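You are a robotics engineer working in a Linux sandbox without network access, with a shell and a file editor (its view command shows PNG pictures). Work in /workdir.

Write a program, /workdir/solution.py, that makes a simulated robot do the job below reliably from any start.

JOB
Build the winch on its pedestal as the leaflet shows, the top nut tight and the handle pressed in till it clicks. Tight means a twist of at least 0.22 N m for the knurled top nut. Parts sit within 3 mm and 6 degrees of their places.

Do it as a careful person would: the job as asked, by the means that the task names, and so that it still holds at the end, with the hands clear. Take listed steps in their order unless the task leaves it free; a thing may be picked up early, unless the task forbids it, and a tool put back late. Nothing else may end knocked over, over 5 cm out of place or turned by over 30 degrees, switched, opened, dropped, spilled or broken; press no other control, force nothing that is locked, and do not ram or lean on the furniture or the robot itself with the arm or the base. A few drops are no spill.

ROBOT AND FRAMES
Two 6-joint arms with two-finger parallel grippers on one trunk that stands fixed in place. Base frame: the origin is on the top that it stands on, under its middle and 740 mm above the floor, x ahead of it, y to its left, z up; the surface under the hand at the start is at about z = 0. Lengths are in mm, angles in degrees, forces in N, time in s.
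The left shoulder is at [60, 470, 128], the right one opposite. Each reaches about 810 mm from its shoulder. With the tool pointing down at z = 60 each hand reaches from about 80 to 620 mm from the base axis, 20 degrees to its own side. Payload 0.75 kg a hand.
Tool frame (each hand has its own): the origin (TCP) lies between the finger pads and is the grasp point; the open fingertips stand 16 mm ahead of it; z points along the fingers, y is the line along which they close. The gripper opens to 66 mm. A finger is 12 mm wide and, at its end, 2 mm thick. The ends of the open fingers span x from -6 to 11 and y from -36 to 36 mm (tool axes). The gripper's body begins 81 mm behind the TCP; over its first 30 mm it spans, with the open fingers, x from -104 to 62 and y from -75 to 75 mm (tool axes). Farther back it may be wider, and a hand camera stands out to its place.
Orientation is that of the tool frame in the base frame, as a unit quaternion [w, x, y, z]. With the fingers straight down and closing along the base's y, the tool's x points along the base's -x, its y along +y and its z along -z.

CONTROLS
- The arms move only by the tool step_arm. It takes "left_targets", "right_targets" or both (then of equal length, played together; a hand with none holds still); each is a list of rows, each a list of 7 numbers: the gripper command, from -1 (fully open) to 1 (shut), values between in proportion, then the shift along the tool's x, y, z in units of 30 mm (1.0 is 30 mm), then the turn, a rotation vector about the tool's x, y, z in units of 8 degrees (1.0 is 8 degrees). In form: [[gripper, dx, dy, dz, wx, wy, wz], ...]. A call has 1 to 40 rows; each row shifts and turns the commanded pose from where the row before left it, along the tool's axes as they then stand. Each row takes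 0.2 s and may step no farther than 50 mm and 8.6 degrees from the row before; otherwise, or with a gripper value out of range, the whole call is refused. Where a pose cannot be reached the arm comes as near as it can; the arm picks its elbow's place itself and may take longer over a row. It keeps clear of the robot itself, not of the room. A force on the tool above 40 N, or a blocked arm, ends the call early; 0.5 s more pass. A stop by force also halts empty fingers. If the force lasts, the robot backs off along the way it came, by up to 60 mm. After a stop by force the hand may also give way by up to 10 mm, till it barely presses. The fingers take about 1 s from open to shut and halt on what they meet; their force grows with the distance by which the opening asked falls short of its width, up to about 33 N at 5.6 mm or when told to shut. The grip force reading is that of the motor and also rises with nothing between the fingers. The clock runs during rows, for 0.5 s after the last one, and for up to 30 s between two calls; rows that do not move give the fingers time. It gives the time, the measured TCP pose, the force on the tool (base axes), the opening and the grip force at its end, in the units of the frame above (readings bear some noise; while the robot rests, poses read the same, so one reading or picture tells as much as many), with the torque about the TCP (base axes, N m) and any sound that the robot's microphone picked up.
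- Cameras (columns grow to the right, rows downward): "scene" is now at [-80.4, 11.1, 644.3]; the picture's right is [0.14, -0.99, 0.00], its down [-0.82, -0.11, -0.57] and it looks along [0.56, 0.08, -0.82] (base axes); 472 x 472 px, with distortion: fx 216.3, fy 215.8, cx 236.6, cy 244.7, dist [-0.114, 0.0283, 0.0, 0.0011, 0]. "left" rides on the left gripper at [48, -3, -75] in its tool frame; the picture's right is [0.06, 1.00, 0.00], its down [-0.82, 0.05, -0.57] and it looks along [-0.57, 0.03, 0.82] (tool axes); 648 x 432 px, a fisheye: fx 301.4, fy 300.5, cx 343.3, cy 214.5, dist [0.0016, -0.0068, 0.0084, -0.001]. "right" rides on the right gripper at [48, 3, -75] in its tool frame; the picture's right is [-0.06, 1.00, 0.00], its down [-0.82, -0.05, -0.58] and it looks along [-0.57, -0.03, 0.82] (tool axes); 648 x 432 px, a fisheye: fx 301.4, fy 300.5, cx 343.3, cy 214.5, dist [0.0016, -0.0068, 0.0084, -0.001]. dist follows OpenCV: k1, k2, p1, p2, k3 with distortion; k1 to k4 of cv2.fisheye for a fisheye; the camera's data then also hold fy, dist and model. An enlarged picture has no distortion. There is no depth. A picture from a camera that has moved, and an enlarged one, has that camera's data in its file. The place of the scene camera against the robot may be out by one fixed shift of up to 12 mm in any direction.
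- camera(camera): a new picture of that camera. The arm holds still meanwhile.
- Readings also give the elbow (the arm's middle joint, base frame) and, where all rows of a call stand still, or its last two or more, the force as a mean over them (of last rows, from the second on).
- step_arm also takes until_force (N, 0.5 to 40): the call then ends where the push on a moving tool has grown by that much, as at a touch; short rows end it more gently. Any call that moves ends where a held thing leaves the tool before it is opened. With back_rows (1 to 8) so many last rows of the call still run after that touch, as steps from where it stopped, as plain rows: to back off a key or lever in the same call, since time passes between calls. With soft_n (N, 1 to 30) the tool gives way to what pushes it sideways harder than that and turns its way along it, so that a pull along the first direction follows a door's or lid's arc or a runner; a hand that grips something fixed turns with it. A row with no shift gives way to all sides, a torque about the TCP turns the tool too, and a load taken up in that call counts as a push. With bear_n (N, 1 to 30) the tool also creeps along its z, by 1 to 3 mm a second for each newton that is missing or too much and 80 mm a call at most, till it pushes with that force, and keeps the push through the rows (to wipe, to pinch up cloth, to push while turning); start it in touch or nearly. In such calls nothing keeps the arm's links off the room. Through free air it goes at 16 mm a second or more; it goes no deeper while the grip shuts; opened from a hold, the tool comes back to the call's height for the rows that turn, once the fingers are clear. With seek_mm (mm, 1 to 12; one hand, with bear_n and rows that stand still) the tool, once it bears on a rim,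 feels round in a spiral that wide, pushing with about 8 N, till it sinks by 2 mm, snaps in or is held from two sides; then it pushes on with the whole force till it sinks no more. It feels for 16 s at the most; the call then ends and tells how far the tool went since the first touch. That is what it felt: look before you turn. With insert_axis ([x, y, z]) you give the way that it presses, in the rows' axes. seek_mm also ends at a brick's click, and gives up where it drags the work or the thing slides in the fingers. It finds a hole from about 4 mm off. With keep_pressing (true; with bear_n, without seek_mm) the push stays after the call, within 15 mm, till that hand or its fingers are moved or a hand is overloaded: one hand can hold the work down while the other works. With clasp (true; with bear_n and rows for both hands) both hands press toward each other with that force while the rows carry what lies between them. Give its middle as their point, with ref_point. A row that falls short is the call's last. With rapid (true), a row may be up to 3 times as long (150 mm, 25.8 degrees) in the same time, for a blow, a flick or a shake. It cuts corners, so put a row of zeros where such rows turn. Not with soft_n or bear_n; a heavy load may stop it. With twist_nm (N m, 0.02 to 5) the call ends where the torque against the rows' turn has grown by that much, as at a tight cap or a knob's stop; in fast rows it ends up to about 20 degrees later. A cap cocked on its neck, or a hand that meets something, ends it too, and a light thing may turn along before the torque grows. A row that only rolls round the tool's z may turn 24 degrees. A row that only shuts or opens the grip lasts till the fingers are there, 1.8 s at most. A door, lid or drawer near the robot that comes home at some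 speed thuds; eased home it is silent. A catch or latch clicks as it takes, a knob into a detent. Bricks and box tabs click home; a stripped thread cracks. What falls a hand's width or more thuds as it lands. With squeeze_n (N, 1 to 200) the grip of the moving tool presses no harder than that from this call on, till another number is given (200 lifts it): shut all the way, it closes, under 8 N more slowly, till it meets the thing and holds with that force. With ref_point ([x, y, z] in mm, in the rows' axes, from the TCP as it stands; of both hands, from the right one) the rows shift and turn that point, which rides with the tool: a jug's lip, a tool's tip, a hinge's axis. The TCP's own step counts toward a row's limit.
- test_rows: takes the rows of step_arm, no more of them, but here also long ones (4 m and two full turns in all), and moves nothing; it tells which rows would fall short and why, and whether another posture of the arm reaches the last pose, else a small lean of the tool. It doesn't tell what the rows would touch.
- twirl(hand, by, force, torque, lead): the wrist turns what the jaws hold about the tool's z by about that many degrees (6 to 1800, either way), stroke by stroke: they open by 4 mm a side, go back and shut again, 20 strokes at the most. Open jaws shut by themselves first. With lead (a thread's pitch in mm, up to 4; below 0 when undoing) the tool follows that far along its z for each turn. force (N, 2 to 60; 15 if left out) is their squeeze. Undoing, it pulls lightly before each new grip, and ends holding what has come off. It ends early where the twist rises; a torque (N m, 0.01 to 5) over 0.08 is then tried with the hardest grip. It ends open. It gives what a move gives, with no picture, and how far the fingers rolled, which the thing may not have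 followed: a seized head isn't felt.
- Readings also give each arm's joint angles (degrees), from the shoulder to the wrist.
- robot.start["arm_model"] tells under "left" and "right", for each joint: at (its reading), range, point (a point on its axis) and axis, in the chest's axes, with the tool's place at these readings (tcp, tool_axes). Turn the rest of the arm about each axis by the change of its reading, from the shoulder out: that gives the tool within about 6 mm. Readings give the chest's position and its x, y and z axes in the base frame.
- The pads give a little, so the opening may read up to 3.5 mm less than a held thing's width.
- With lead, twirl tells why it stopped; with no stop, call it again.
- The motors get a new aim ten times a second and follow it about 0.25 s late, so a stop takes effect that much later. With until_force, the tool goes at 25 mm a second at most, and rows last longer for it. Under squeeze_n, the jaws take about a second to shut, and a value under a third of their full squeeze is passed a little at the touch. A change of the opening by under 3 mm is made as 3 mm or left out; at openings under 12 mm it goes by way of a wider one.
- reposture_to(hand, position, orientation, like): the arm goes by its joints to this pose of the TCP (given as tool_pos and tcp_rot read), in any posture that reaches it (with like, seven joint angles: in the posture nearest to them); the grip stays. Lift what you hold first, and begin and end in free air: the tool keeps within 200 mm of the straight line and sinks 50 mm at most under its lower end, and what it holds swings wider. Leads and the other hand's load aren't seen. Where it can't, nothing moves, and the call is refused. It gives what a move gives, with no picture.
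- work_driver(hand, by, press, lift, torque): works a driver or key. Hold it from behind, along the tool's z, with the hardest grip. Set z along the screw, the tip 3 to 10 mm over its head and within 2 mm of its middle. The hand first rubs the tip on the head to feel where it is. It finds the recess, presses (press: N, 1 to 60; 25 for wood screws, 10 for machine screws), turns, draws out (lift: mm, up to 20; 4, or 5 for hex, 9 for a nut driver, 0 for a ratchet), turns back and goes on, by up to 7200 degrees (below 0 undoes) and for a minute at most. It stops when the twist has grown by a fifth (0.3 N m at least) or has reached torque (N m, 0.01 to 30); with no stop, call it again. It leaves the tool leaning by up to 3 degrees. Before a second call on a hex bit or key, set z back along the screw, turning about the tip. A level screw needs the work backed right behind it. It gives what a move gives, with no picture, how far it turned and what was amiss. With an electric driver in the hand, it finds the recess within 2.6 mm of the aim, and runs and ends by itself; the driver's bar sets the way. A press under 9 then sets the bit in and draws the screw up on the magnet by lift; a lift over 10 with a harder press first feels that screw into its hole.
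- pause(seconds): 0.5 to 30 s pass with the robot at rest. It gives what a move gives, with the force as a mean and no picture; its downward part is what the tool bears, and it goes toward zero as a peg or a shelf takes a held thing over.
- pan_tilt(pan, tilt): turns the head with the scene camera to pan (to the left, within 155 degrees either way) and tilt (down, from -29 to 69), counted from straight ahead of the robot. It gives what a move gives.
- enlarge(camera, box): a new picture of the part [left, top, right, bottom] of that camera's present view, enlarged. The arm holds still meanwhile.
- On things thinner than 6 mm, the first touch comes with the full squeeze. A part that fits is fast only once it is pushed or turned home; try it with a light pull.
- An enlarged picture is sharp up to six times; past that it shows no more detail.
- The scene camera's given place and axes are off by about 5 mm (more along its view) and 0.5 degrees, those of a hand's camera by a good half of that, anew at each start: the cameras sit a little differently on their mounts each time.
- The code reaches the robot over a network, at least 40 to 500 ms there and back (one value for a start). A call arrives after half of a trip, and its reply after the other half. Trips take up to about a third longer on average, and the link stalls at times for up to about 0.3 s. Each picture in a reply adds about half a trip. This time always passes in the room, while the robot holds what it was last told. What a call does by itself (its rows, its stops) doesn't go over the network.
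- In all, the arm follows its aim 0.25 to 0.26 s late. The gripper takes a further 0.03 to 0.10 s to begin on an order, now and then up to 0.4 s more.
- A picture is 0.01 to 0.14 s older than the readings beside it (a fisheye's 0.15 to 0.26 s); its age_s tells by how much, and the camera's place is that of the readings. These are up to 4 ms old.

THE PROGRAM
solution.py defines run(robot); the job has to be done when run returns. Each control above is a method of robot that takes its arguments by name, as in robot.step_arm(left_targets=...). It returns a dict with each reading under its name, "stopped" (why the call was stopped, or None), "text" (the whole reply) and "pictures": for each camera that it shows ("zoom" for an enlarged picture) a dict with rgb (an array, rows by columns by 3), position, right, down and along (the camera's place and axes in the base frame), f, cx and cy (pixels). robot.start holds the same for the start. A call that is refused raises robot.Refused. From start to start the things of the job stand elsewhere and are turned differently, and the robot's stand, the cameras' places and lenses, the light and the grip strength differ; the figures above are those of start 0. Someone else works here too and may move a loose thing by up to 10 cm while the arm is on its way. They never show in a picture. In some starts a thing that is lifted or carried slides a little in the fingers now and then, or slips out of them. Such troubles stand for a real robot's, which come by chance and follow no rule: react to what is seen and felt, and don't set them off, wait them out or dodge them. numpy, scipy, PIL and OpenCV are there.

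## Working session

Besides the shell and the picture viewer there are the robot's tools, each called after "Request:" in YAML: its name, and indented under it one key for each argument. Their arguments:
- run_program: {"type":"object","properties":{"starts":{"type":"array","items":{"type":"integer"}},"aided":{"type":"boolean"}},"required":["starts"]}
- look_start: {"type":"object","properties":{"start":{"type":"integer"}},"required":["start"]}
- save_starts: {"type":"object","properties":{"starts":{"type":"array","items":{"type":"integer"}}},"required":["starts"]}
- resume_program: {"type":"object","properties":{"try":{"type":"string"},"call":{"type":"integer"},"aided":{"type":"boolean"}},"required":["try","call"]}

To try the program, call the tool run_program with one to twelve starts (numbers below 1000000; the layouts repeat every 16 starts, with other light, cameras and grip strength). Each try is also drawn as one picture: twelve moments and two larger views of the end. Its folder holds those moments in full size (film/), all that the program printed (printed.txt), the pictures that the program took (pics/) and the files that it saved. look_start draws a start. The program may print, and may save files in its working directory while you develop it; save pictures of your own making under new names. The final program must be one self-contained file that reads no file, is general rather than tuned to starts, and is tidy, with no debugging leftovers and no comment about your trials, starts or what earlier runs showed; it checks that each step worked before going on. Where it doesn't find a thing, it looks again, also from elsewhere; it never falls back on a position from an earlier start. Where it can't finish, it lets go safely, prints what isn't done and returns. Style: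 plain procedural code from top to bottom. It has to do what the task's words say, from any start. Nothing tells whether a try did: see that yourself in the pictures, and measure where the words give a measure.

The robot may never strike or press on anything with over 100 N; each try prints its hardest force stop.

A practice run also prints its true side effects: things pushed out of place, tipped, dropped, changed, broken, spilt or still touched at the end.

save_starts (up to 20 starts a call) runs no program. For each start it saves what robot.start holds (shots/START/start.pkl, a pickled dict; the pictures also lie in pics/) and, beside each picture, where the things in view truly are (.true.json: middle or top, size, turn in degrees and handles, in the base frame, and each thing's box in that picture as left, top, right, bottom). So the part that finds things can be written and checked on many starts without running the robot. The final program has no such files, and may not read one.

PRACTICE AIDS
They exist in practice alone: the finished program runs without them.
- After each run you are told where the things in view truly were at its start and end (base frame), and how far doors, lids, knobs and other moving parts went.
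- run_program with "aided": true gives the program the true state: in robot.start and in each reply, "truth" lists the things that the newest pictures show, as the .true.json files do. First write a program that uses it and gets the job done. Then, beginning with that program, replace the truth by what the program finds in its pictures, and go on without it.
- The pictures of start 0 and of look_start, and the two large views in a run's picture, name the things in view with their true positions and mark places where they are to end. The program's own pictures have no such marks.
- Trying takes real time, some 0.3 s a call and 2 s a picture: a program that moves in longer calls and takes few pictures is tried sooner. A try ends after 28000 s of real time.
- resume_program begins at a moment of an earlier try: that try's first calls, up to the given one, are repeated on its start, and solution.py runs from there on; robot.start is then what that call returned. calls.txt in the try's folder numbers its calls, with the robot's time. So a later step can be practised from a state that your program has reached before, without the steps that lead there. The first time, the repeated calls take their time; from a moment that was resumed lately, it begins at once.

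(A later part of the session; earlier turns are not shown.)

```bash
cd /workdir; cat src/60_parts.py
```

```text
# ---------------------------------------------------------------- the parts' shapes

def height_of(kind):
    return max(z for _, z in KINDS[kind]['section'])


def radius_of(kind):
    return max(r for r, _ in KINDS[kind]['section'])


def middle_of(kind):
    return np.array((120, 0, 40) if kind == 'handle' else (0, 0, height_of(kind) / 2), float)


def size_of(kind):
    return 75 if kind == 'handle' else np.hypot(radius_of(kind), height_of(kind) / 2)


def grip_point(kind):
    return np.array((BALANCE, 0, 21 + 0.08 * BALANCE) if kind == 'handle' else (0, 0, height_of(kind)), float)


def like_turns(kind, step=15):
    """The turns after which a part looks the same."""
    return np.arange(0, 360, KINDS[kind].get('alike') or step)


def toppled(kind, at):
    return kind != 'handle' and lean_of(at) > 45


def inverted(kind, at):
    return kind in ('drum', 'deep jaw', 'flat jaw', 'feeder') and lean_of(at) > 120


def upturned(kind):
    return shift(0, 0, height_of(kind)) @ about(0, 180)


def squared(kind, at):
    """A part's pose, turned about its middle till its axis is upright or level, whichever is nearer."""
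    hinge = about(2, heading(at[:, 2]))[:3, 1]
    return nudged(at, np.r_[0, 0, 0, hinge * (90 * round(lean_of(at) / 90) - lean_of(at))], middle_of(kind))


def both_sides(half):
    return np.array(half + [(x, -y) for x, y in half[::-1]], float)


def carry_edges(m, edges):
    return np.c_[carry(m, edges[:, :3]), edges[:, 3:6] @ m[:3, :3].T]


def hidden_by(kind, points, eye):
    """Which points the body of a part hides from the eye, all in the part's frame."""
    shape = KINDS[kind]
    if 'body' not in shape:
        body = np.zeros((2000, 700), np.uint8)
        cut = shape['section'] + [(0, 0)] * (shape['section'][0][0] == 0)
        cut += [(cut[-1][0] - 3, 0), (cut[-1][0] - 8, cut[0][1] - 4)] * (kind == 'drum')
        cv2.fillPoly(body, [np.round(np.array(cut) * 10 + (0, 10)).astype(np.int32)], 1)
        shape['body'] = cv2.erode(body, np.ones((3, 3), np.uint8))
    ray = eye - points[:, :3]
    nearby = np.geomspace(0.4, 130, 30) / norm(ray, axis=1, keepdims=True)
    crossing = (np.linspace(0.5, height_of(kind) - 0.5, 12) - points[:, 2:3]) / (ray[:, 2:] + 1e-9)
    steps = points[:, None, :3] + np.clip(np.hstack([nearby, crossing]), nearby[:, :1], 1)[..., None] * ray[:, None]
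    outward = norm(steps[..., :2] * (1, 2.1 if kind == 'pawl' else 1), axis=2)
    return shape['body'][np.clip(steps[..., 2] * 10 + 10.5, 0, 1999).astype(int),
                         np.clip(outward * 10 + 0.5, 0, 699).astype(int)].any(1)


def pocket_edges(pockets, z):
    return [carry_edges(shift(x, y, z) @ about(2, turn), polygon(both_sides(rim), 0))
            for x, y, turn in pockets for rim in POCKET_RIMS]


def part_edges(kind, eye):
    """The edges of a part that can be seen from the eye, in the part's frame."""
    section = KINDS[kind]['section']
    if kind == 'pawl' and eye[2] < 0.5 * norm(eye[:2]):
        corners = both_sides(PAWL_SIDE)
        ends = np.roll(corners, -1, 0)
        facing = (ends - corners) @ (eye[1], -eye[0]) > 0.3 * norm(eye) * norm(ends - corners, axis=1)
        return np.vstack([segment((*a, 1), (*a, 13), 14) for a in corners[facing | np.roll(facing, 1)]]
                         + [segment((*a, z), (*b, z), int(1.3 * norm(b - a)))
                            for a, b in zip(corners[facing], ends[facing]) for z in (0.2, 13.8)])
    if kind == 'pawl':
        return np.vstack([polygon(both_sides(PAWL_TOP), 14, 0.7), polygon(both_sides(PAWL_SIDE), 13.3, 2.5)])
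    if kind == 'gear':
        tooth = np.array([(12.7, -1.8, 0), (16, -0.72, 0), (16, 0.72, 0), (12.7, 1.8, 0)])
        outline = carry(about(2, np.arange(16) * 22.5), tooth).reshape(-1, 3)[:, :2]
        return np.vstack([polygon(outline, 12, 2), circle(4.25, 12)])
    edges = [circle(r, z, count=int(max(40, 1.5 * r)) if z > 1 or eye[2] < 90 else 20) for r, z in section if r > 0]
    edges += [flanks(low, high, eye, int(2 + (high[1] - low[1]) / 3)) for high, low in zip(section, section[1:])
              if high[1] - low[1] > 8 + 0.5 * abs(high[0] - low[0])]
    if kind == 'knob':
        edges = edges[:2] + edges[4:]
    if kind == 'pedestal':
        edges += pocket_edges(BASE_POCKETS, POCKET_TOP)
        edges += [circle(r, BOSS_TOP, boss, 30) for boss in BOSSES for r in (9, 5.14)]
        edges += [circle(3.45, 25, 52 * about(2, a)[:2, 0], 20) for a in (0, -40, 140, 180)]
    if kind == 'drum' and eye[2] > 99 + 0.4 * norm(eye[:2]):
        edges += pocket_edges(DRUM_POCKETS, 99)
    if kind == 'feeder':
        x, z = (48.4, 4.7) if eye[2] > 0 else (50.3, 0.4)
        edges += [segment((24, s * 8.2, z), (48, s * 5.75, z), 20) for s in (-1, 1)]
        edges += [segment((x, -5, z), (x, 5, z)), segment((56.5, -5, 7.7), (56.5, 5, 7.7))]
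    if kind == 'handle':
        edges.append(carry_edges(shift(KNOB, 0, 0), part_edges('knob', eye - (KNOB, 0, 0))))
        bar = np.vstack([segment(*[(x, side * half, levels[k]) for x, half, *levels in BAR], 40)
                         for side in (-1, 1) for k in (0, 1)])
        facing = (eye - bar[:, :3] - np.outer(eye[0] - bar[:, 0], (0, 0, 0.08)))[:, 1:] * np.repeat(
            [(-1, -1), (-1, 1), (1, -1), (1, 1)], 40, axis=0)
        edges.append(bar[(facing > 0).any(1) & ~hidden_by('knob', bar[:, :3] - (KNOB, 0, 0), eye - (KNOB, 0, 0))])
    edges = np.vstack(edges)
    return edges[~hidden_by(kind, edges, eye)]


def visible_edges(thing, at, eye):
    """Those edges of a thing at this pose that no other part hides; the eye is in the thing's frame."""
    edges = part_edges(thing['kind'], eye)
    for other in [JOB['base']] + JOB['things']:
        if other is not thing and other['state'] != 'lost':
            place = inv(pose_of(other)) @ at
            if len(edges) and norm(place[:2, 3]) < 200:
                edges = edges[~hidden_by(other['kind'], carry(place, edges[:, :3]), carry(place, eye))]
    return edges


def pose_of(thing):
    return hand_pose(thing['hand']) @ ARM[thing['hand']]['holds'] if thing['state'] == 'held' else thing['pose']


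def part_blocks(kind, at):
    """A part as obstacles."""
    x, y, z = at[:3, 3]
    turn = heading(at[:, 0])
    if kind == 'handle':
        balls = part_balls(kind)
        return [block(x, y, r, z + r) for (x, y, z), r in zip(carry(at, balls[:, :3]), balls[:, 3])]
    if lean_of(at) > 8:
        frame = about(2, heading(at[:, 2]))
        points = carry(inv(frame) @ at, part_balls(kind)[:, :3])
        low, high = points.min(0), points.max(0)
        half = (high - low)[:2] / 2
        rounding = half.min() * abs(at[2, 2])
        return [block(*carry(frame, (low + high) / 2)[:2], rounding, high[2], heading(at[:, 2]), *half - rounding)]
    if kind == 'pawl':
        return [block(x, y, 4, z + 14, turn, 4.5)]
    section = KINDS[kind]['section']
    blocks = [block(x, y, r, z + top) for r, top in section
              if not any(r1 >= r and top1 >= top and (r1, top1) != (r, top) for r1, top1 in section)]
    if kind == 'drum':
        blocks += [block(*carry(at, (px, py, 0))[:2], 6.7, z + 99, turn, 4.5) for px, py, _ in DRUM_POCKETS]
    if kind == 'feeder':
        blocks.append(block(*carry(at, (38, 0, 0))[:2], 7, z + 9, turn, 13))
    return blocks


def part_balls(kind):
    """Balls that stand for a part in the hand."""
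    if kind == 'handle':
        bar = [(x, 0, 21 + 0.08 * x, 10) for x in range(20, KNOB, 12)]
        return np.array([(0, 0, 8, 8), (0, 0, 17, 15)] + bar + [(KNOB, 0, z, 15) for z in range(47, 110, 12)], float)
    if kind == 'pawl':
        return np.array([(x, y, z, 0) for x, y in both_sides(PAWL_SIDE) for z in (0, 14)], float)
    balls = [(*point[:3], 0) for r, z in KINDS[kind]['section'] for point in circle(r, z, count=4 + int(r / 2))]
    balls += [(0, 0, z, 8) for z in range(8, height_of(kind) - 20, 12)]
    return np.array(balls + [(x, 0, 4, 5) for x in (30, 42, 53)] * (kind == 'feeder'), float)


def furniture_blocks(kinds):
    return [[*carry(at, (*b[:2], 0))[:2], heading(at[:, 0]), *b[3:]] for kind, at in JOB['furniture'].items()
            for b in FURNITURE[kind] if kind in kinds]


def known_blocks(without=None):
    parts = [b for thing in JOB['things'] if thing is not without and thing['state'] in ('loose', 'built')
             for b in part_blocks(thing['kind'], thing['pose'])]
    bases = [block(*SHOULDER[h][:2] + ARM[h]['errors'][6:8], 112, 200) for h in HANDS]
    mast = np.array(MAST, float)
    mast[:, :2] += np.mean([ARM[h]['errors'][6:8] for h in HANDS], 0)
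    return JOB['fixtures'] + furniture_blocks(FURNITURE) + parts + bases + mast.tolist()


def all_obstacles(without=None):
    return known_blocks(without) + JOB['unknown'] + JOB['feared']


def pedestal_blocks():
    at = JOB['pedestal']
    x, y, turn = *at[:2, 3], heading(at[:, 0])
    return ([block(x, y, 3, 20, turn, 77, 82), block(x, y, 62, 25), block(x, y, 18, 50), block(x, y, 15, POST_TOP)]
            + [block(*carry(at, (*boss, 0))[:2], 9, 37.6) for boss in BOSSES]
            + [block(*carry(at, (px, py, 0))[:2], 6.7, 37.5, turn + pt, 4.5) for px, py, pt in BASE_POCKETS])


# ---------------------------------------------------------------- measuring a part

def picture_of(h, thing, margin=12):
    """An enlarged picture of a thing where it is thought to be."""
    r, top = radius_of(thing['kind']) + margin, height_of(thing['kind'])
    outline = np.vstack([circle(r, z, count=12) for z in (top + margin / 2, -margin / 2)])
    if thing['kind'] == 'handle':
        outline = np.vstack([outline] + [circle(r, z, (KNOB, 0), 6) for z in (30, 125)])
    if thing['kind'] == 'feeder':
        outline = np.vstack([outline, circle(margin, 5, (55, 0), 6)])
    return snap(h, carry(inv(camera_pose(h, ARM[h]['q'])) @ pose_of(thing), outline[:, :3]), 0)


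def measure(pictures, thing, spread, search=0, variants=np.eye(4)[None], pivot=None, within=999):
    """A thing's pose from pictures, and the share of its edges that were met. spread is how far it may be from where
    it is thought to be, along the room's axes and about its own; search (mm) and variants of its pose widen the first
    look. Only edges within so far of its axis count."""
    pivot = grip_point(thing['kind']) if pivot is None else pivot
    spread = np.array(spread, float)
    start = guess = pose_of(thing)

    def changed(x):
        return shift(*x[:3]) @ start @ shift(*pivot) @ pose(np.r_[0, 0, 0, x[3:]]) @ shift(*-np.array(pivot))

    def edges_from(eye, picture=None):
        edges = visible_edges(thing, start, eye)
        return edges[norm(edges[:, :2], axis=1) < within]
    guesses, slides, effects = guess @ variants, [], []
    for picture in pictures if search else ():
        view = inv(picture['pose'])
        edges = edges_from(carry(inv(guess), picture['pose'][:3, 3]))
        shown = edges[uncovered(picture, pixels(picture, carry(guess, edges[:, :3])))]
        if len(shown) < 20:
            return guess, 0
        middle = shown[:, :3].mean(0)
        index, slide = slide_to_match(picture, view @ guesses, shown if len(variants) == 1 else edges,
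                                      search * picture['f'] / carry(view @ guess, middle)[2])
        start, guesses = guesses[index], guesses[index:index + 1]
        slides.append(slide)
        effects.append(slopes(lambda x: pixels(picture, carry(changed(x * spread), middle)), np.zeros(6))[1])
    if search:
        effect = np.vstack(effects)
        start = changed(spread * np.linalg.solve(effect.T @ effect + np.eye(6), effect.T @ np.concatenate(slides)))
    x, share, count, _ = fit_edges(pictures, edges_from, lambda x, p: inv(p['pose']) @ changed(x), np.zeros(6),
                                   spread / 4, (9, 6, 4, 3, 3))
    for p in pictures: note_fit(p, inv(p['pose']) @ changed(x), edges_from, '%s %.2f' % (thing['kind'], share))  #D
    note('measure', thing['kind'], gap(guess, changed(x), pivot), share, count, sys._getframe(1).f_code.co_name)  #D
    return changed(x), share * (count >= 20)


def spread_edges(picture, thing, at, spacing):
    """A thing's pose in a camera's frame, its visible edges, about so far apart in the picture, and their weight."""
    seen = inv(picture['pose']) @ at
    edges = visible_edges(thing, at, inv(seen)[:3, 3])
    cells = np.round(project(picture, carry(seen, edges[:, :3])) / picture['scale'] / spacing)
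    edges = edges[np.unique(cells @ (1, 1000), return_index=True)[1]]
    return seen, edges, len(edges) ** 0.25


def polished(pictures, thing, at, cell, spin=True):
    """A rough pose improved by ever smaller random trials, with or without a spin about the part's axis, and how well
    it matches."""
    middle, random = shift(*middle_of(thing['kind'])), np.random.default_rng(0)
    for fine, step in itertools.product((cell, cell / 2, cell / 4), (1.2, 0.8, 0.5, 0.3)):
        x = random.normal(size=(6, 120)) * (np.arange(120) > 0) * fine * step
        turns = x[3:] * [[1], [1], [spin]] * 80 / size_of(thing['kind'])
        tries = at @ middle @ shift(*x[:3]) @ tumbled(*turns) @ inv(middle)
        matches = np.zeros(len(tries))
        for picture in pictures:
            _, edges, weight = spread_edges(picture, thing, at, 3 * fine)
            matches += weight * match_poses(picture, inv(picture['pose']) @ tries, edges, fine * picture['scale'])
        at = tries[matches.argmax()]
    return at, matches.max()


def surest(fits):
    """Of some poses, each with how well it matches, the one that matches best."""
    return max(fits, key=lambda fit: fit[1])


def refined(pictures, thing, search, swing=180):
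    """The pose of a resting part that may be so far (search) and so much turned (swing) from how it is thought to be,
    and the share of its edges met."""
    swing = min(KINDS[thing['kind']].get('alike', 0) / 2, swing)
    spread = [search, search, 3, 0.01, 0.01, 8 if swing else 0.01]
    variants = about(2, np.linspace(-swing, swing, 1 + 2 * int(swing / 3)))
    if thing['kind'] == 'handle' and thing['state'] == 'built':
        variants, spread = about(2, np.arange(-swing, swing + 0.1, 0.7)), [3, 3, 3, 2, 2, 2]
    elif thing['kind'] == 'handle' or lean_of(thing['pose']) > 3:
        variants, spread = about(2, [0]), [search, search, search if thing['kind'] == 'handle' else 2, 4, 4, 4]
    fits = [measure(pictures, thing, spread, search, variants)]
    for turn in range(30, 180, 30) if thing['kind'] == 'drum' and len(variants) > 30 else ():
        turned = dict(thing, pose=thing['pose'] @ about(2, turn))
        found, share = measure(pictures, turned, spread, search, about(2, np.arange(-15, 16, 3)))
        fits.append((found, share - 0.02))
    for cell in np.geomspace(7, 2, 8) if thing['kind'] == 'handle' and search > 6 else ():
        guess = polished(pictures, thing, thing['pose'], cell)[0]
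        fits.append(measure(pictures, thing, spread, 1, inv(thing['pose']) @ guess[None]))
    return surest(fits)
```

```bash
cd /workdir; cat src/80_handle.py
```

```text
# ---------------------------------------------------------------- taking and putting

def face(h, point, ranges=(150, 190), elevations=(85, 70, 55), near=None, unlike=()):
    """Takes a hand to where its camera looks at a point, in a posture near the one given and from none of some
    places, and opens it there."""
    for farther in (0, 80):
        options = viewing_poses(h, point, np.add(ranges, farther), elevations)
        for eye in unlike:
            options = options[norm(camera_pose(h, options)[:, :3, 3] - eye, axis=1) > 0.5 * ranges[0]]
        if len(options):
            break
    else:
        raise Trouble('the %s camera cannot get a look' % h)
    eyes = camera_pose(h, options)[:, :3, 3] - point
    steep = eyes[:, 2] / norm(eyes, axis=1)
    near = ARM[h]['q'] if near is None else near
    travel(h, options[(abs(options - near).max(1) / 100 - 3 * steep + norm(eyes, axis=1) / 200).argmin()])
    set_fingers(h, 66)


def examine(h, thing, search, swing):
    """Measures a resting part from where the hand is. Tells whether it is there."""
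    found, share = refined([picture_of(h, thing, search + 4)], thing, search, swing)
    if share > 0.4:
        thing['pose'] = found
    return share > 0.4


def hold(h, thing, holds):
    """Notes what a hand holds, and its pose in the hand's frame."""
    balls = part_balls(thing['kind'])
    ARM[h].update(thing=thing, holds=holds, load=np.c_[carry(holds, balls[:, :3]), balls[:, 3]],
                  weight=KINDS[thing['kind']].get('weight', 0.05))
    thing.update(state='held', hand=h)


def part_with(h, at, state):
    """Notes that a hand no longer holds its part, and where that is."""
    ARM[h]['thing'].update(pose=at, state=state)
    ARM[h].update(thing=None, load=None, weight=0, bias=np.zeros(6))


def open_up(h, plan):
    """Lets go and draws the hand back."""
    set_fingers(h, min(ARM[h]['width'] + plan['give'], 66))
    withdraw(h, backed_off(plan, hand_pose(h), 30))


def look_closely(h, thing, near=None):
    """Measures a loose part from close by, in a posture near the one given; the long handle from two places.
    Returns how far it had been misjudged."""
    kind, before, pictures = thing['kind'], thing['pose'], []
    long = kind == 'handle'
    park(OTHER[h])
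    for attempt in range(2 + long):
        try:
            face(h, carry(before, grip_point(kind)), (260, 320) if long else (150, 190), near=near,
                 unlike=[picture['pose'][:3, 3] for picture in pictures])
        except Trouble:
            break
        pictures.append(picture_of(h, thing, 14 + 10 * long))
        note_keep(pictures[-1], long)  #D
        found, share = refined(pictures[-1 - long:], thing, 10) if attempt >= long else (before, 0)
        note('closely', kind, share, gap(before, found, grip_point(kind)))  #D
        if share > 0.4:
            thing['pose'] = found
            return gap(before, found, grip_point(kind))
    thing['state'] = 'lost'
    JOB['absent'].append((kind, before[:3, 3]))
    raise Trouble('the %s is not where it was' % kind)


def grasp(h, thing, plan):
    """Shuts a hand on a resting part."""
    kind = thing['kind']

    def goal(back=0):
        return backed_off(plan, gripping(thing, thing['pose'] @ plan['spin'], plan), back)
    set_fingers(h, plan['opening'])
    travel(h, joints_for(h, goal(30)))
    if not examine(h, thing, 4, 0 if kind in ('drum', 'handle') else 12) and thing['state'] == 'loose':
        thing['state'] = 'loose' if kind == 'handle' else 'lost'
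        raise Trouble('the %s is not under the hand' % kind)
    glide(h, goal(KINDS[kind]['bite'] + 5))
    settle(h, goal(KINDS[kind]['bite'] + 4), (3, 0, 14), 1.5, 2, tries=3)
    glide(h, goal(1.5))
    settle(h, goal(), (3, 0, 14), 0.7, 0.7, 1.0)
    if kind in ('pin', 'pawl') and toppled(kind, thing['pose']):
        press_down(h, shift(0, 0, -2) @ goal(), (3, 0, 14))
    note('at grip', *DBG['settle'])  #D
    if norm(gap(goal(), hand_pose(h), (3, 0, 14))[:3]) > 3.5:
        withdraw(h, goal(30))
        raise Trouble('the fingers do not get round the %s' % kind)
    set_fingers(h, 0)
    # Fingers that stay too far apart may have caught on what the part lies on.
    for rise in (1.7, 3.4):
        if ARM[h]['width'] - plan['width'] > 3.5:
            note('too wide', ARM[h]['width'])  #D
            set_fingers(h, plan['opening'])
            settle(h, shift(0, 0, rise) @ goal(), (3, 0, 14), 0.7, 0.7, 1.0)
            set_fingers(h, 0)
    note('gripped', kind, ARM[h]['width'], ARM[h]['reply'][h + '_finger_force'], gap(goal(), hand_pose(h)))  #D
    if not -4.5 < ARM[h]['width'] - plan['width'] < 3.5:
        open_up(h, plan)
        raise Trouble('the fingers did not shut well on the %s' % kind)


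def take(h, thing, plan):
    kind = thing['kind']
    grasp(h, thing, plan)
    thing['pose'] = thing['pose'] @ plan['spin']
    holds = inv(hand_pose(h)) @ thing['pose']
    hold(h, thing, shift(0, -carry(holds @ plan['grip'], (3, 0, 10))[1], 0) @ holds)
    ARM[h]['plan'] = plan
    withdraw(h, shift(0, 0, lift_for(kind)) @ hand_pose(h))


def gauge_hold(h, thing, pictures, spread, search, variants=np.eye(4)[None], within=999):
    """Notes where pictures show a part to sit in the fingers. If it matches poorly, it may have slid some way."""
    found, share = measure(pictures, thing, spread, search, variants, within=within)
    if share < 0.5:
        kind, at = thing['kind'], pose_of(thing)
        slid = inv(at) @ polished(pictures, thing, at, max(size_of(kind) / 20, 1.5), kind == 'handle')[0]
        fits = [measure(pictures, thing, spread, 8, guesses, within=within) for guesses in (variants, slid[None])]
        found, share = surest([(found, share + 0.1)] + fits)
    if share > 0.4:
        hold(h, thing, inv(hand_pose(h)) @ found)


def check_hold(h, thing):
    """Looks with a hand's own camera at how a part sits in its fingers."""
    kind, pads = thing['kind'], inv(ARM[h]['holds']) @ shift(3, 0, 10)
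    swing = {'handle': 24, 'spindle': 40, 'drum': 16}.get(kind, 0)
    variants = pads @ about(1, np.arange(-swing, swing + 1, 2)) @ inv(pads)
    if kind == 'gear':
        variants = about(2, np.arange(-10, 12, 2.5))
    gauge_hold(h, thing, [picture_of(h, thing, 6)], [3, 3, 3, 3, 3, 3 if 'alike' in KINDS[kind] else 0.01], 3, variants)


def hand_over(h, thing, plan):
    """Holds a part out and passes it to the other hand."""
    g = OTHER[h]
    travel(h, joints_for(h, plan['meeting'] @ inv(ARM[h]['holds'])))
    check_hold(h, thing)
    offered = dict(thing, pose=pose_of(thing))
    grasp(g, offered, plan['onward'])
    part_with(h, plan['relay'], 'loose')
    hold(g, thing, inv(hand_pose(g)) @ offered['pose'])
    ARM[g]['plan'] = plan['onward']
    open_up(h, plan)
    park(h)


def sight_seat(h, step, seat):
    """A seat as this arm sees it from here, measured by the edges round about it."""
    carrier = built(step['on'])
    point = carry(seat, (0, 0, min(step['clear'], POST_TOP - seat[2, 3])))
    around = np.vstack([circle(30, z, point[:2], 12)[:, :3] for z in (point[2] + 5, point[2] - 15)])
    picture = snap(h, carry(inv(camera_pose(h, ARM[h]['q'])), around), 0)
    spread, pivot = [4, 4, 3, 0.5, 0.5, 0.5 if carrier is JOB['base'] else 4], carry(inv(carrier['pose']), point)
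    found, share = surest(measure([picture], carrier, spread, search, pivot=pivot) for search in (4, 0))
    if share < 0.35:
        return seat
    moved = found @ inv(carrier['pose'])
    return shift(*carry(moved, point) - point) @ seat @ about(2, heading(moved[:, 0]))


def spot(h, thing):
    """The other hand's camera looks from two sides at how a held part stands to the one that it goes over."""
    g, kind = OTHER[h], thing['kind']
    below = built(KINDS[kind]['over'])
    mouth = carry(below['pose'], grip_point(below['kind']))
    top = carry(pose_of(thing), (0, 0, height_of(kind)))[2]
    around = np.vstack([circle(radius_of(kind) + 26, z, mouth[:2], 12)[:, :3] for z in (mouth[2] - 25, top + 6)])
    set_fingers(g, 66)
    options = viewing_poses(g, around.mean(0), np.array((150, 220)) + (top - mouth[2]) / 2, (8, 18, 28, 38), 12)
    rays = camera_pose(g, options)[:, :3, 3] - mouth
    holder = arm_balls(h, ARM[h]['q'][None], ARM[h]['width'])[0]
    sights = [mouth + np.outer(np.linspace(0.2, 1, 17), ray) for ray in rays]
    blocked = np.array([(cdist(sight, holder[:, :3]) - holder[:, 3]).min() < 25 for sight in sights])
    cost = 100.0 * blocked + norm(rays, axis=1) / 100 + rays[:, 2] / 100
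    across = abs(np.sin(np.radians(heading(rays)[:, None] - heading(rays))))
    far = abs(options[:, None] - options).max(2) + abs(options - ARM[g]['q']).max(1)[:, None]
    pairs, visited, pictures = cost[:, None] + cost + far / 100 - 8 * across, [], []
    for attempt in range(6 if pairs.size else 0):
        k = pairs[visited[0]].argmin() if visited else pairs.min(1).argmin()
        try:
            travel(g, options[k])
        except Trouble:
            pairs[k] = pairs[:, k] = np.inf
            continue
        visited.append(k)
        picture = snap(g, carry(inv(camera_pose(g, ARM[g]['q'])), around), 0)
        found, share = measure([picture], below, [4, 4, 4, 0.01, 0.01, 0.01], 5)
        if share > 0.4:
            picture['pose'] = below['pose'] @ inv(found) @ picture['pose']
            pictures.append(picture)
        if len(visited) == 2:
            break
    if pictures:
        gauge_hold(h, thing, pictures, [4, 4, 4, 2, 3, 2 if kind == 'handle' else 0.01], 8, within=radius_of(kind) + 1)


def press_handle(h, thing, seat):
    """The other hand presses on the head of the held handle, harder and harder. Tells whether it clicked."""
    g = OTHER[h]
    arm, tip = ARM[g], (3, 0, 16)
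    score, goal = press_option(g, thing, seat, ARM[h]['q'])
    if score < -60:
        raise Trouble('no room to press the handle')
    set_fingers(g, 0)
    travel(g, joints_for(g, shift(0, 0, 30) @ goal))
    glide(g, shift(0, 0, 19) @ goal)
    settle(g, shift(0, 0, 18) @ goal, tip, 1, 2, 2, 5)
    hover, rest, JOB['clicked'] = arm['aim'], arm['force'][2], False
    for depth in range(4, 110, 4):
        stopped = play(g, [solve_chain(g, shift(0, 0, -depth) @ chain(g, hover)[2])] * 2)
        note('  push', depth, gap(goal, hand_pose(g), tip)[:3], arm['force'], ARM[h]['force'], gap(seat, pose_of(thing))[:3])  #D
        on_rim = gap(goal, hand_pose(g), tip)[2] > 7
        if stopped or JOB['clicked'] or arm['force'][2] - rest > (20 if on_rim else 42):
            break
    play(g, spaced(g, [arm['aim'], hover], 0.3) + [hover] * 2)
    withdraw(g, shift(0, 0, 45) @ goal)
    return JOB['clicked']


def press_down(h, goal, point, tries=4):
    """Lowers the hand toward a pose, pushing no more than lightly. Returns how far short it stays."""
    arm = ARM[h]
    free = arm['bias']
    rate = slopes(lambda q: carry(hand_pose(h, q), point), arm['q'])[1]
    for attempt in range(tries):
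        short = gap(goal, hand_pose(h), point)[2]
        if short < 0.8:
            break
        if creep(h, shift(0, 0, max(short - 3, 0)) @ goal, point, np.array([0.5, 0.5, 0.7, 0.8, 0.8, 0.8])):
            break
        wound = rate @ (arm['bias'] - free)
        arm['bias'] = free + (arm['bias'] - free) * min(1, 2.5 / (norm(wound) + 1e-9))
        note('  press', gap(goal, hand_pose(h), point), wound, ARM[h]['force'])  #D
    short = gap(goal, hand_pose(h), point)[2]
    if short > 1.5:
        arm['bias'] = free
    return short


def slide_down(h, goal, point):
    """Lowers the hand to a pose in stages, easing it on where it sticks. Returns how far short it stays."""
    short = gap(goal, hand_pose(h), point)[2]
    while short > 6:
        stage = shift(0, 0, max(short - 15, 2)) @ goal
        stopped = glide(h, stage, 0.15)
        note('  slide', gap(stage, hand_pose(h), point), ARM[h]['reply'][h + '_force'])  #D
        if stopped or gap(stage, hand_pose(h), point)[2] > 4 and press_down(h, stage, point) > 4:
            return gap(goal, hand_pose(h), point)[2]
        short = gap(goal, hand_pose(h), point)[2]
    return press_down(h, goal, point)


def put_in(h, thing, step, plan):
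    """Brings a held part over its seat, looks, and lowers it. Where it does not enter or sticks on the way down, it
    looks again, and then tries round about."""
    arm, kind = ARM[h], thing['kind']
    seat = nominal = seat_of(step) @ about(2, plan['seat_spin'])
    entry, mouth = step['entry'], (0, 0, step['clear'] - step['entry'] if kind != 'ring' else 0)

    def hand_at(height, aside=(0, 0)):
        return shift(*aside, height) @ seat @ inv(arm['holds'])
    travel(h, joints_for(h, hand_at(step['clear'] + 14)))
    depth = max(entry - 5, plan['release']) if kind != 'handle' else 0
    for attempt, aside in enumerate(SEARCH_PATTERN if kind != 'handle' else SEARCH_PATTERN[:1] * 4):
        if attempt in (0, 1, 2, 8) or kind == 'handle':
            if attempt:
                glide(h, hand_at(step['clear'] + 12), 0.3)
            check_hold(h, thing)
            if 'over' in KINDS[kind]:
                settle(h, hand_at(step['clear'] + 9), arm['holds'][:3, 3], 2, 3, 1, 4)
                spot(h, thing)
            else:
                seat = sight_seat(h, step, nominal)
            if step['clear'] > entry:
                settle(h, hand_at(step['clear'] + 10), arm['holds'][:3, 3], 1.5, 3, 1, 4)
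                slide_down(h, hand_at(entry + 6), arm['holds'][:3, 3])
        glide(h, hand_at(entry + 4, aside), 0.3)
        point = carry(arm['holds'], mouth)
        settle(h, hand_at(entry + 2.5, aside), point, 0.4, 1.2, 0.7)
        note('over', *DBG['settle'])  #D
        entered = press_down(h, hand_at(depth, aside), point, 6 + 4 * (kind == 'handle')) < 1.5
        if kind == 'handle':
            entered = press_handle(h, thing, seat)
        elif entered and depth > plan['release'] + 1:
            entered = slide_down(h, hand_at(plan['release'], aside), point) < 6 or attempt > 1
        if entered:
            break
    else:
        withdraw(h, hand_at(step['clear'] + 14))
        raise Trouble('the %s does not go in' % kind)
    note('in at attempt', attempt)  #D
    part_with(h, nominal, 'built')
    thing['step'] = step
    open_up(h, plan)


def set_down(h, at):
    """Sets what a hand holds down at a resting pose."""
    arm, thing = ARM[h], ARM[h]['thing']
    travel(h, joints_for(h, shift(0, 0, lift_for(thing['kind'])) @ at @ inv(arm['holds'])))
    if not toppled(thing['kind'], at):
        check_hold(h, thing)
    goal, foot, over = at @ inv(arm['holds']), arm['holds'][:3, 3], {'handle': 37, 'spindle': 42}.get(thing['kind'], 5)
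    glide(h, shift(0, 0, over + 2) @ goal, 0.3)
    settle(h, shift(0, 0, over) @ goal, foot, 1.5, 1.5, 1, 5)
    slide_down(h, shift(0, 0, -1) @ goal, foot)
    part_with(h, shift(*(pose_of(thing) - at)[:2, 3], 0) @ at, 'loose')
    open_up(h, arm['plan'])


# ---------------------------------------------------------------- checking and turning built parts

def turn_in_thought(thing, angle):
    """Notes that a built part, with what it carries, has turned about its axis."""
    change = thing['pose'] @ about(2, angle) @ inv(thing['pose'])
    for other in JOB['things']:
        if other is thing or other['state'] == 'built' and other['step']['on'] == thing['kind']:
            other['pose'] = change @ other['pose']


def inspect(h, thing, in_view=True):
    """Tells whether a built part is on its seat, and notes how it is turned there."""
    kind, seat = thing['kind'], thing['pose']
    point, eyes = carry(seat, grip_point(kind)), []
    for attempt in range(4):
        try:
            if attempt or not in_view or kind in ('drum', 'handle'):
                face(h, point, (260, 320) if kind == 'handle' else (170, 220), (75, 60, 45), unlike=eyes)
        except Trouble:
            continue
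        eyes.append(camera_pose(h, ARM[h]['q'])[:3, 3])
        seen = examine(h, thing, *{'drum': (6, 180), 'handle': (4, 25)}.get(kind, (4, 12)))
        off, thing['pose'] = gap(seat, thing['pose']), seat
        note('inspect', kind, seen, off)  #D
        if seen and norm(off[:3]) < 5:
            turn_in_thought(thing, off[5] * (kind in ('drum', 'feeder', 'handle')))
            return True
    return False


def confirm(h, thing):
    """Makes sure that a part is on its seat. If the part of the present step is not, it counts as lost."""
    if not inspect(h, thing):
        thing['state'] = 'lost' if thing['step'] is STEPS[JOB['done']] else 'built'
        raise Trouble('the %s is not on its seat' % thing['kind'])


def stroke(thing, angle, lead=0, **options):
    """Grips a built part and turns it toward an angle, following a thread's lead. Returns the hand, how far it
    turned, and whether it was stopped."""
    plan = stroke_plan(thing, angle)
    note_plan(thing, plan)  #D
    h, seat = plan['hand'], thing['pose']
    park(OTHER[h])
    try:
        grasp(h, thing, plan)
    except Trouble:
        JOB['tried'].append(plan)
        raise
    finally:
        axis, thing['pose'] = thing['pose'], seat
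    start, angles = hand_pose(h), np.linspace(0, plan['angle'], 2 + int(abs(plan['angle']) / 5))[1:]
    way = shift(0, 0, lead * angles / 360) @ axis @ about(2, angles) @ inv(axis) @ start
    stopped = follow(h, joints_for(h, way), 0.5, 2, **options)
    turned = gap(start, hand_pose(h))[5]
    note('stroke', thing['kind'], plan['angle'], turned, stopped, ARM[h]['force'], ARM[h]['reply'][h + '_moment'])  #D
    turn_in_thought(thing, turned)
    open_up(h, plan)
    return h, turned, bool(stopped)


def turn_to(thing, wanted, tolerance=1.5):
    """Turns a built part till its pictures show that it heads this way on the pedestal."""
    share = KINDS[thing['kind']]['alike'] / 360
    for attempt in range(12):
        angle = wrap((wanted - heading((inv(JOB['pedestal']) @ thing['pose'])[:, 0])) / share) * share
        if abs(angle) < tolerance + 0.12 * attempt:
            return
        confirm(stroke(thing, angle)[0], thing)
    raise Trouble('the %s does not turn to its place' % thing['kind'])


def tighten(nut):
    """Screws the nut down, stroke by stroke, till the twist stops the hand and stops it again at once."""
    stops = 0
    for attempt in range(40):
        h, turned, stopped = stroke(nut, -40 if stops else -130, THREAD_LEAD, twist_nm=NUT_TWIST)
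        height = max(nut['pose'][2, 3] + THREAD_LEAD * turned / 360, NUT_TIGHT)
        nut['pose'] = shift(0, 0, height - nut['pose'][2, 3]) @ nut['pose']
        stops = stops + 1 if stopped else 0
        if stops > 1 and abs(turned) < 20:
            nut['pose'] = shift(0, 0, NUT_TIGHT - height) @ nut['pose']
            if inspect(h, nut):
                return
    raise Trouble('the nut does not get tight')


# ---------------------------------------------------------------- the steps

def ways_in(thing, step):
    """The ways in which a hand can put a part in. The drum is turned if its pocket is out of reach."""
    places, carrier = place_options(thing, step), built(step['on'])
    if places or step['on'] != 'drum':
        return places
    for angle in [sign * size for size in range(20, 180, 15) for sign in (1, -1)]:
        turn_in_thought(carrier, angle)
        best = max([place['score'] for place in place_options(thing, step)], default=0)
        turn_in_thought(carrier, -angle)
        if best > 6:
            turn_to(carrier, heading((inv(JOB['pedestal']) @ carrier['pose'])[:, 0]) + angle, 5)
            return place_options(thing, step)
    return places


def moving_plan(thing, places):
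    """The best plan to bring a part to a better place. Upside down, it is turned over; the drum is laid on its side."""
    kind = thing['kind']
    if inverted(kind, thing['pose']):
        return relay_plan(thing, places, 0, False) if kind == 'drum' else turnover_plan(thing)
    return relay_plan(thing, places, 0, kind != 'spindle')


def plan_for(loose, places):
    """The best plan for one of some like parts: straight to its seat, or else to a better place."""
    kind = loose[0]['kind']
    plan = best_of(direct_plan(thing, thing['pose'], places) for thing in loose)
    if plan and plan['ease'] < 12:
        return relay_plan(plan['thing'], places, plan['ease'] + 3, kind != 'spindle') or plan
    plan = plan or best_of(moving_plan(thing, places) for thing in loose)
    for thing in loose:
        if not plan and toppled(kind, thing['pose']):
            righting = [dict(grip, hand=h, score=0) for grip in grips_lying(kind, (50, -50)) for h in HANDS]
            plan = relay_plan(thing, righting, 0, False)
    return plan or best_of(unblocking_plan(thing) for thing in loose)


def choose(step):
    """A plan for a loose part of the step's kind, with less room round the hand if need be."""
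    kind, JOB['margin'] = step['kind'], MARGINS[0]
    loose = [thing for thing in JOB['things'] if thing['kind'] == kind and thing['state'] == 'loose']
    if not loose:
        raise Trouble('no %s is to be seen' % kind)
    places = ways_in(loose[0], step)
    if not places:
        raise Trouble('no hand can reach the seat of the %s' % kind)
    for margin in MARGINS:
        JOB['margin'] = margin
        plan = plan_for(loose, places)
        if plan:
            return plan
    for thing in loose:
        thing['state'] = 'lost'
    raise Trouble('no hand can take the %s' % kind)


def fetch(plan):
    """Looks closely at a part, takes it, and sets it down again if the plan is to. Tells whether it is held."""
    h, thing = plan['hand'], plan['thing']
    note_plan(thing, plan)  #D
    misjudged = look_closely(h, thing, joints_for(h, thing['pose'] @ plan['spin'] @ plan['grip']))
    if norm(misjudged[3:]) > 4 or norm(misjudged[:3]) > 4:
        score, plan['spin'] = pick_option(h, thing, thing['pose'], plan)
        if score < 0:
            return False
    JOB['tried'].append(plan)
    take(h, thing, plan)
    if 'meeting' in plan:
        hand_over(h, thing, plan)
    if 'relay' in plan:
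        set_down(thing['hand'], plan['relay'])
        JOB['tried'].pop()
    return thing['state'] == 'held'


def make_way():
    """Moves the parts that the growing winch would shut in out into the open while they can still be taken."""
    centre = JOB['pedestal'][:2, 3]
    for thing in JOB['things']:
        if thing['state'] == 'loose' and thing['kind'] != 'drum' and norm(thing['pose'][:2, 3] - centre) < 200:
            JOB['fixtures'] = pedestal_blocks() + [block(*centre, radius, top) for radius, top in WINCH]
            best = max([taking['ease'] for taking in takings_of(thing)], default=0)
            JOB['fixtures'] = pedestal_blocks()
            plan = best < 8 and relay_plan(thing, None, best)
            if plan:
                fetch(plan)


def is_done(step):
    return any(thing['state'] == 'built' and thing['step'] is step for thing in JOB['things'])


def fit_part(step):
    """Takes a part of the step's kind, by way of a better place if need be, puts it on its seat, and turns it home."""
    kind = step['kind']
    for attempt in range(10):
        plan = not is_done(step) and choose(step)
        if not plan:
            break
        if fetch(plan):
            put_in(plan['hand'], plan['thing'], step, plan)
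            confirm(plan['hand'], plan['thing'])
    if not is_done(step):
        raise Trouble('the %s cannot be brought in' % kind)
    if kind in ('feeder', 'handle'):
        turn_to(built(kind), step['seat'][3])
    if kind == 'nut':
        tighten(built(kind))
```

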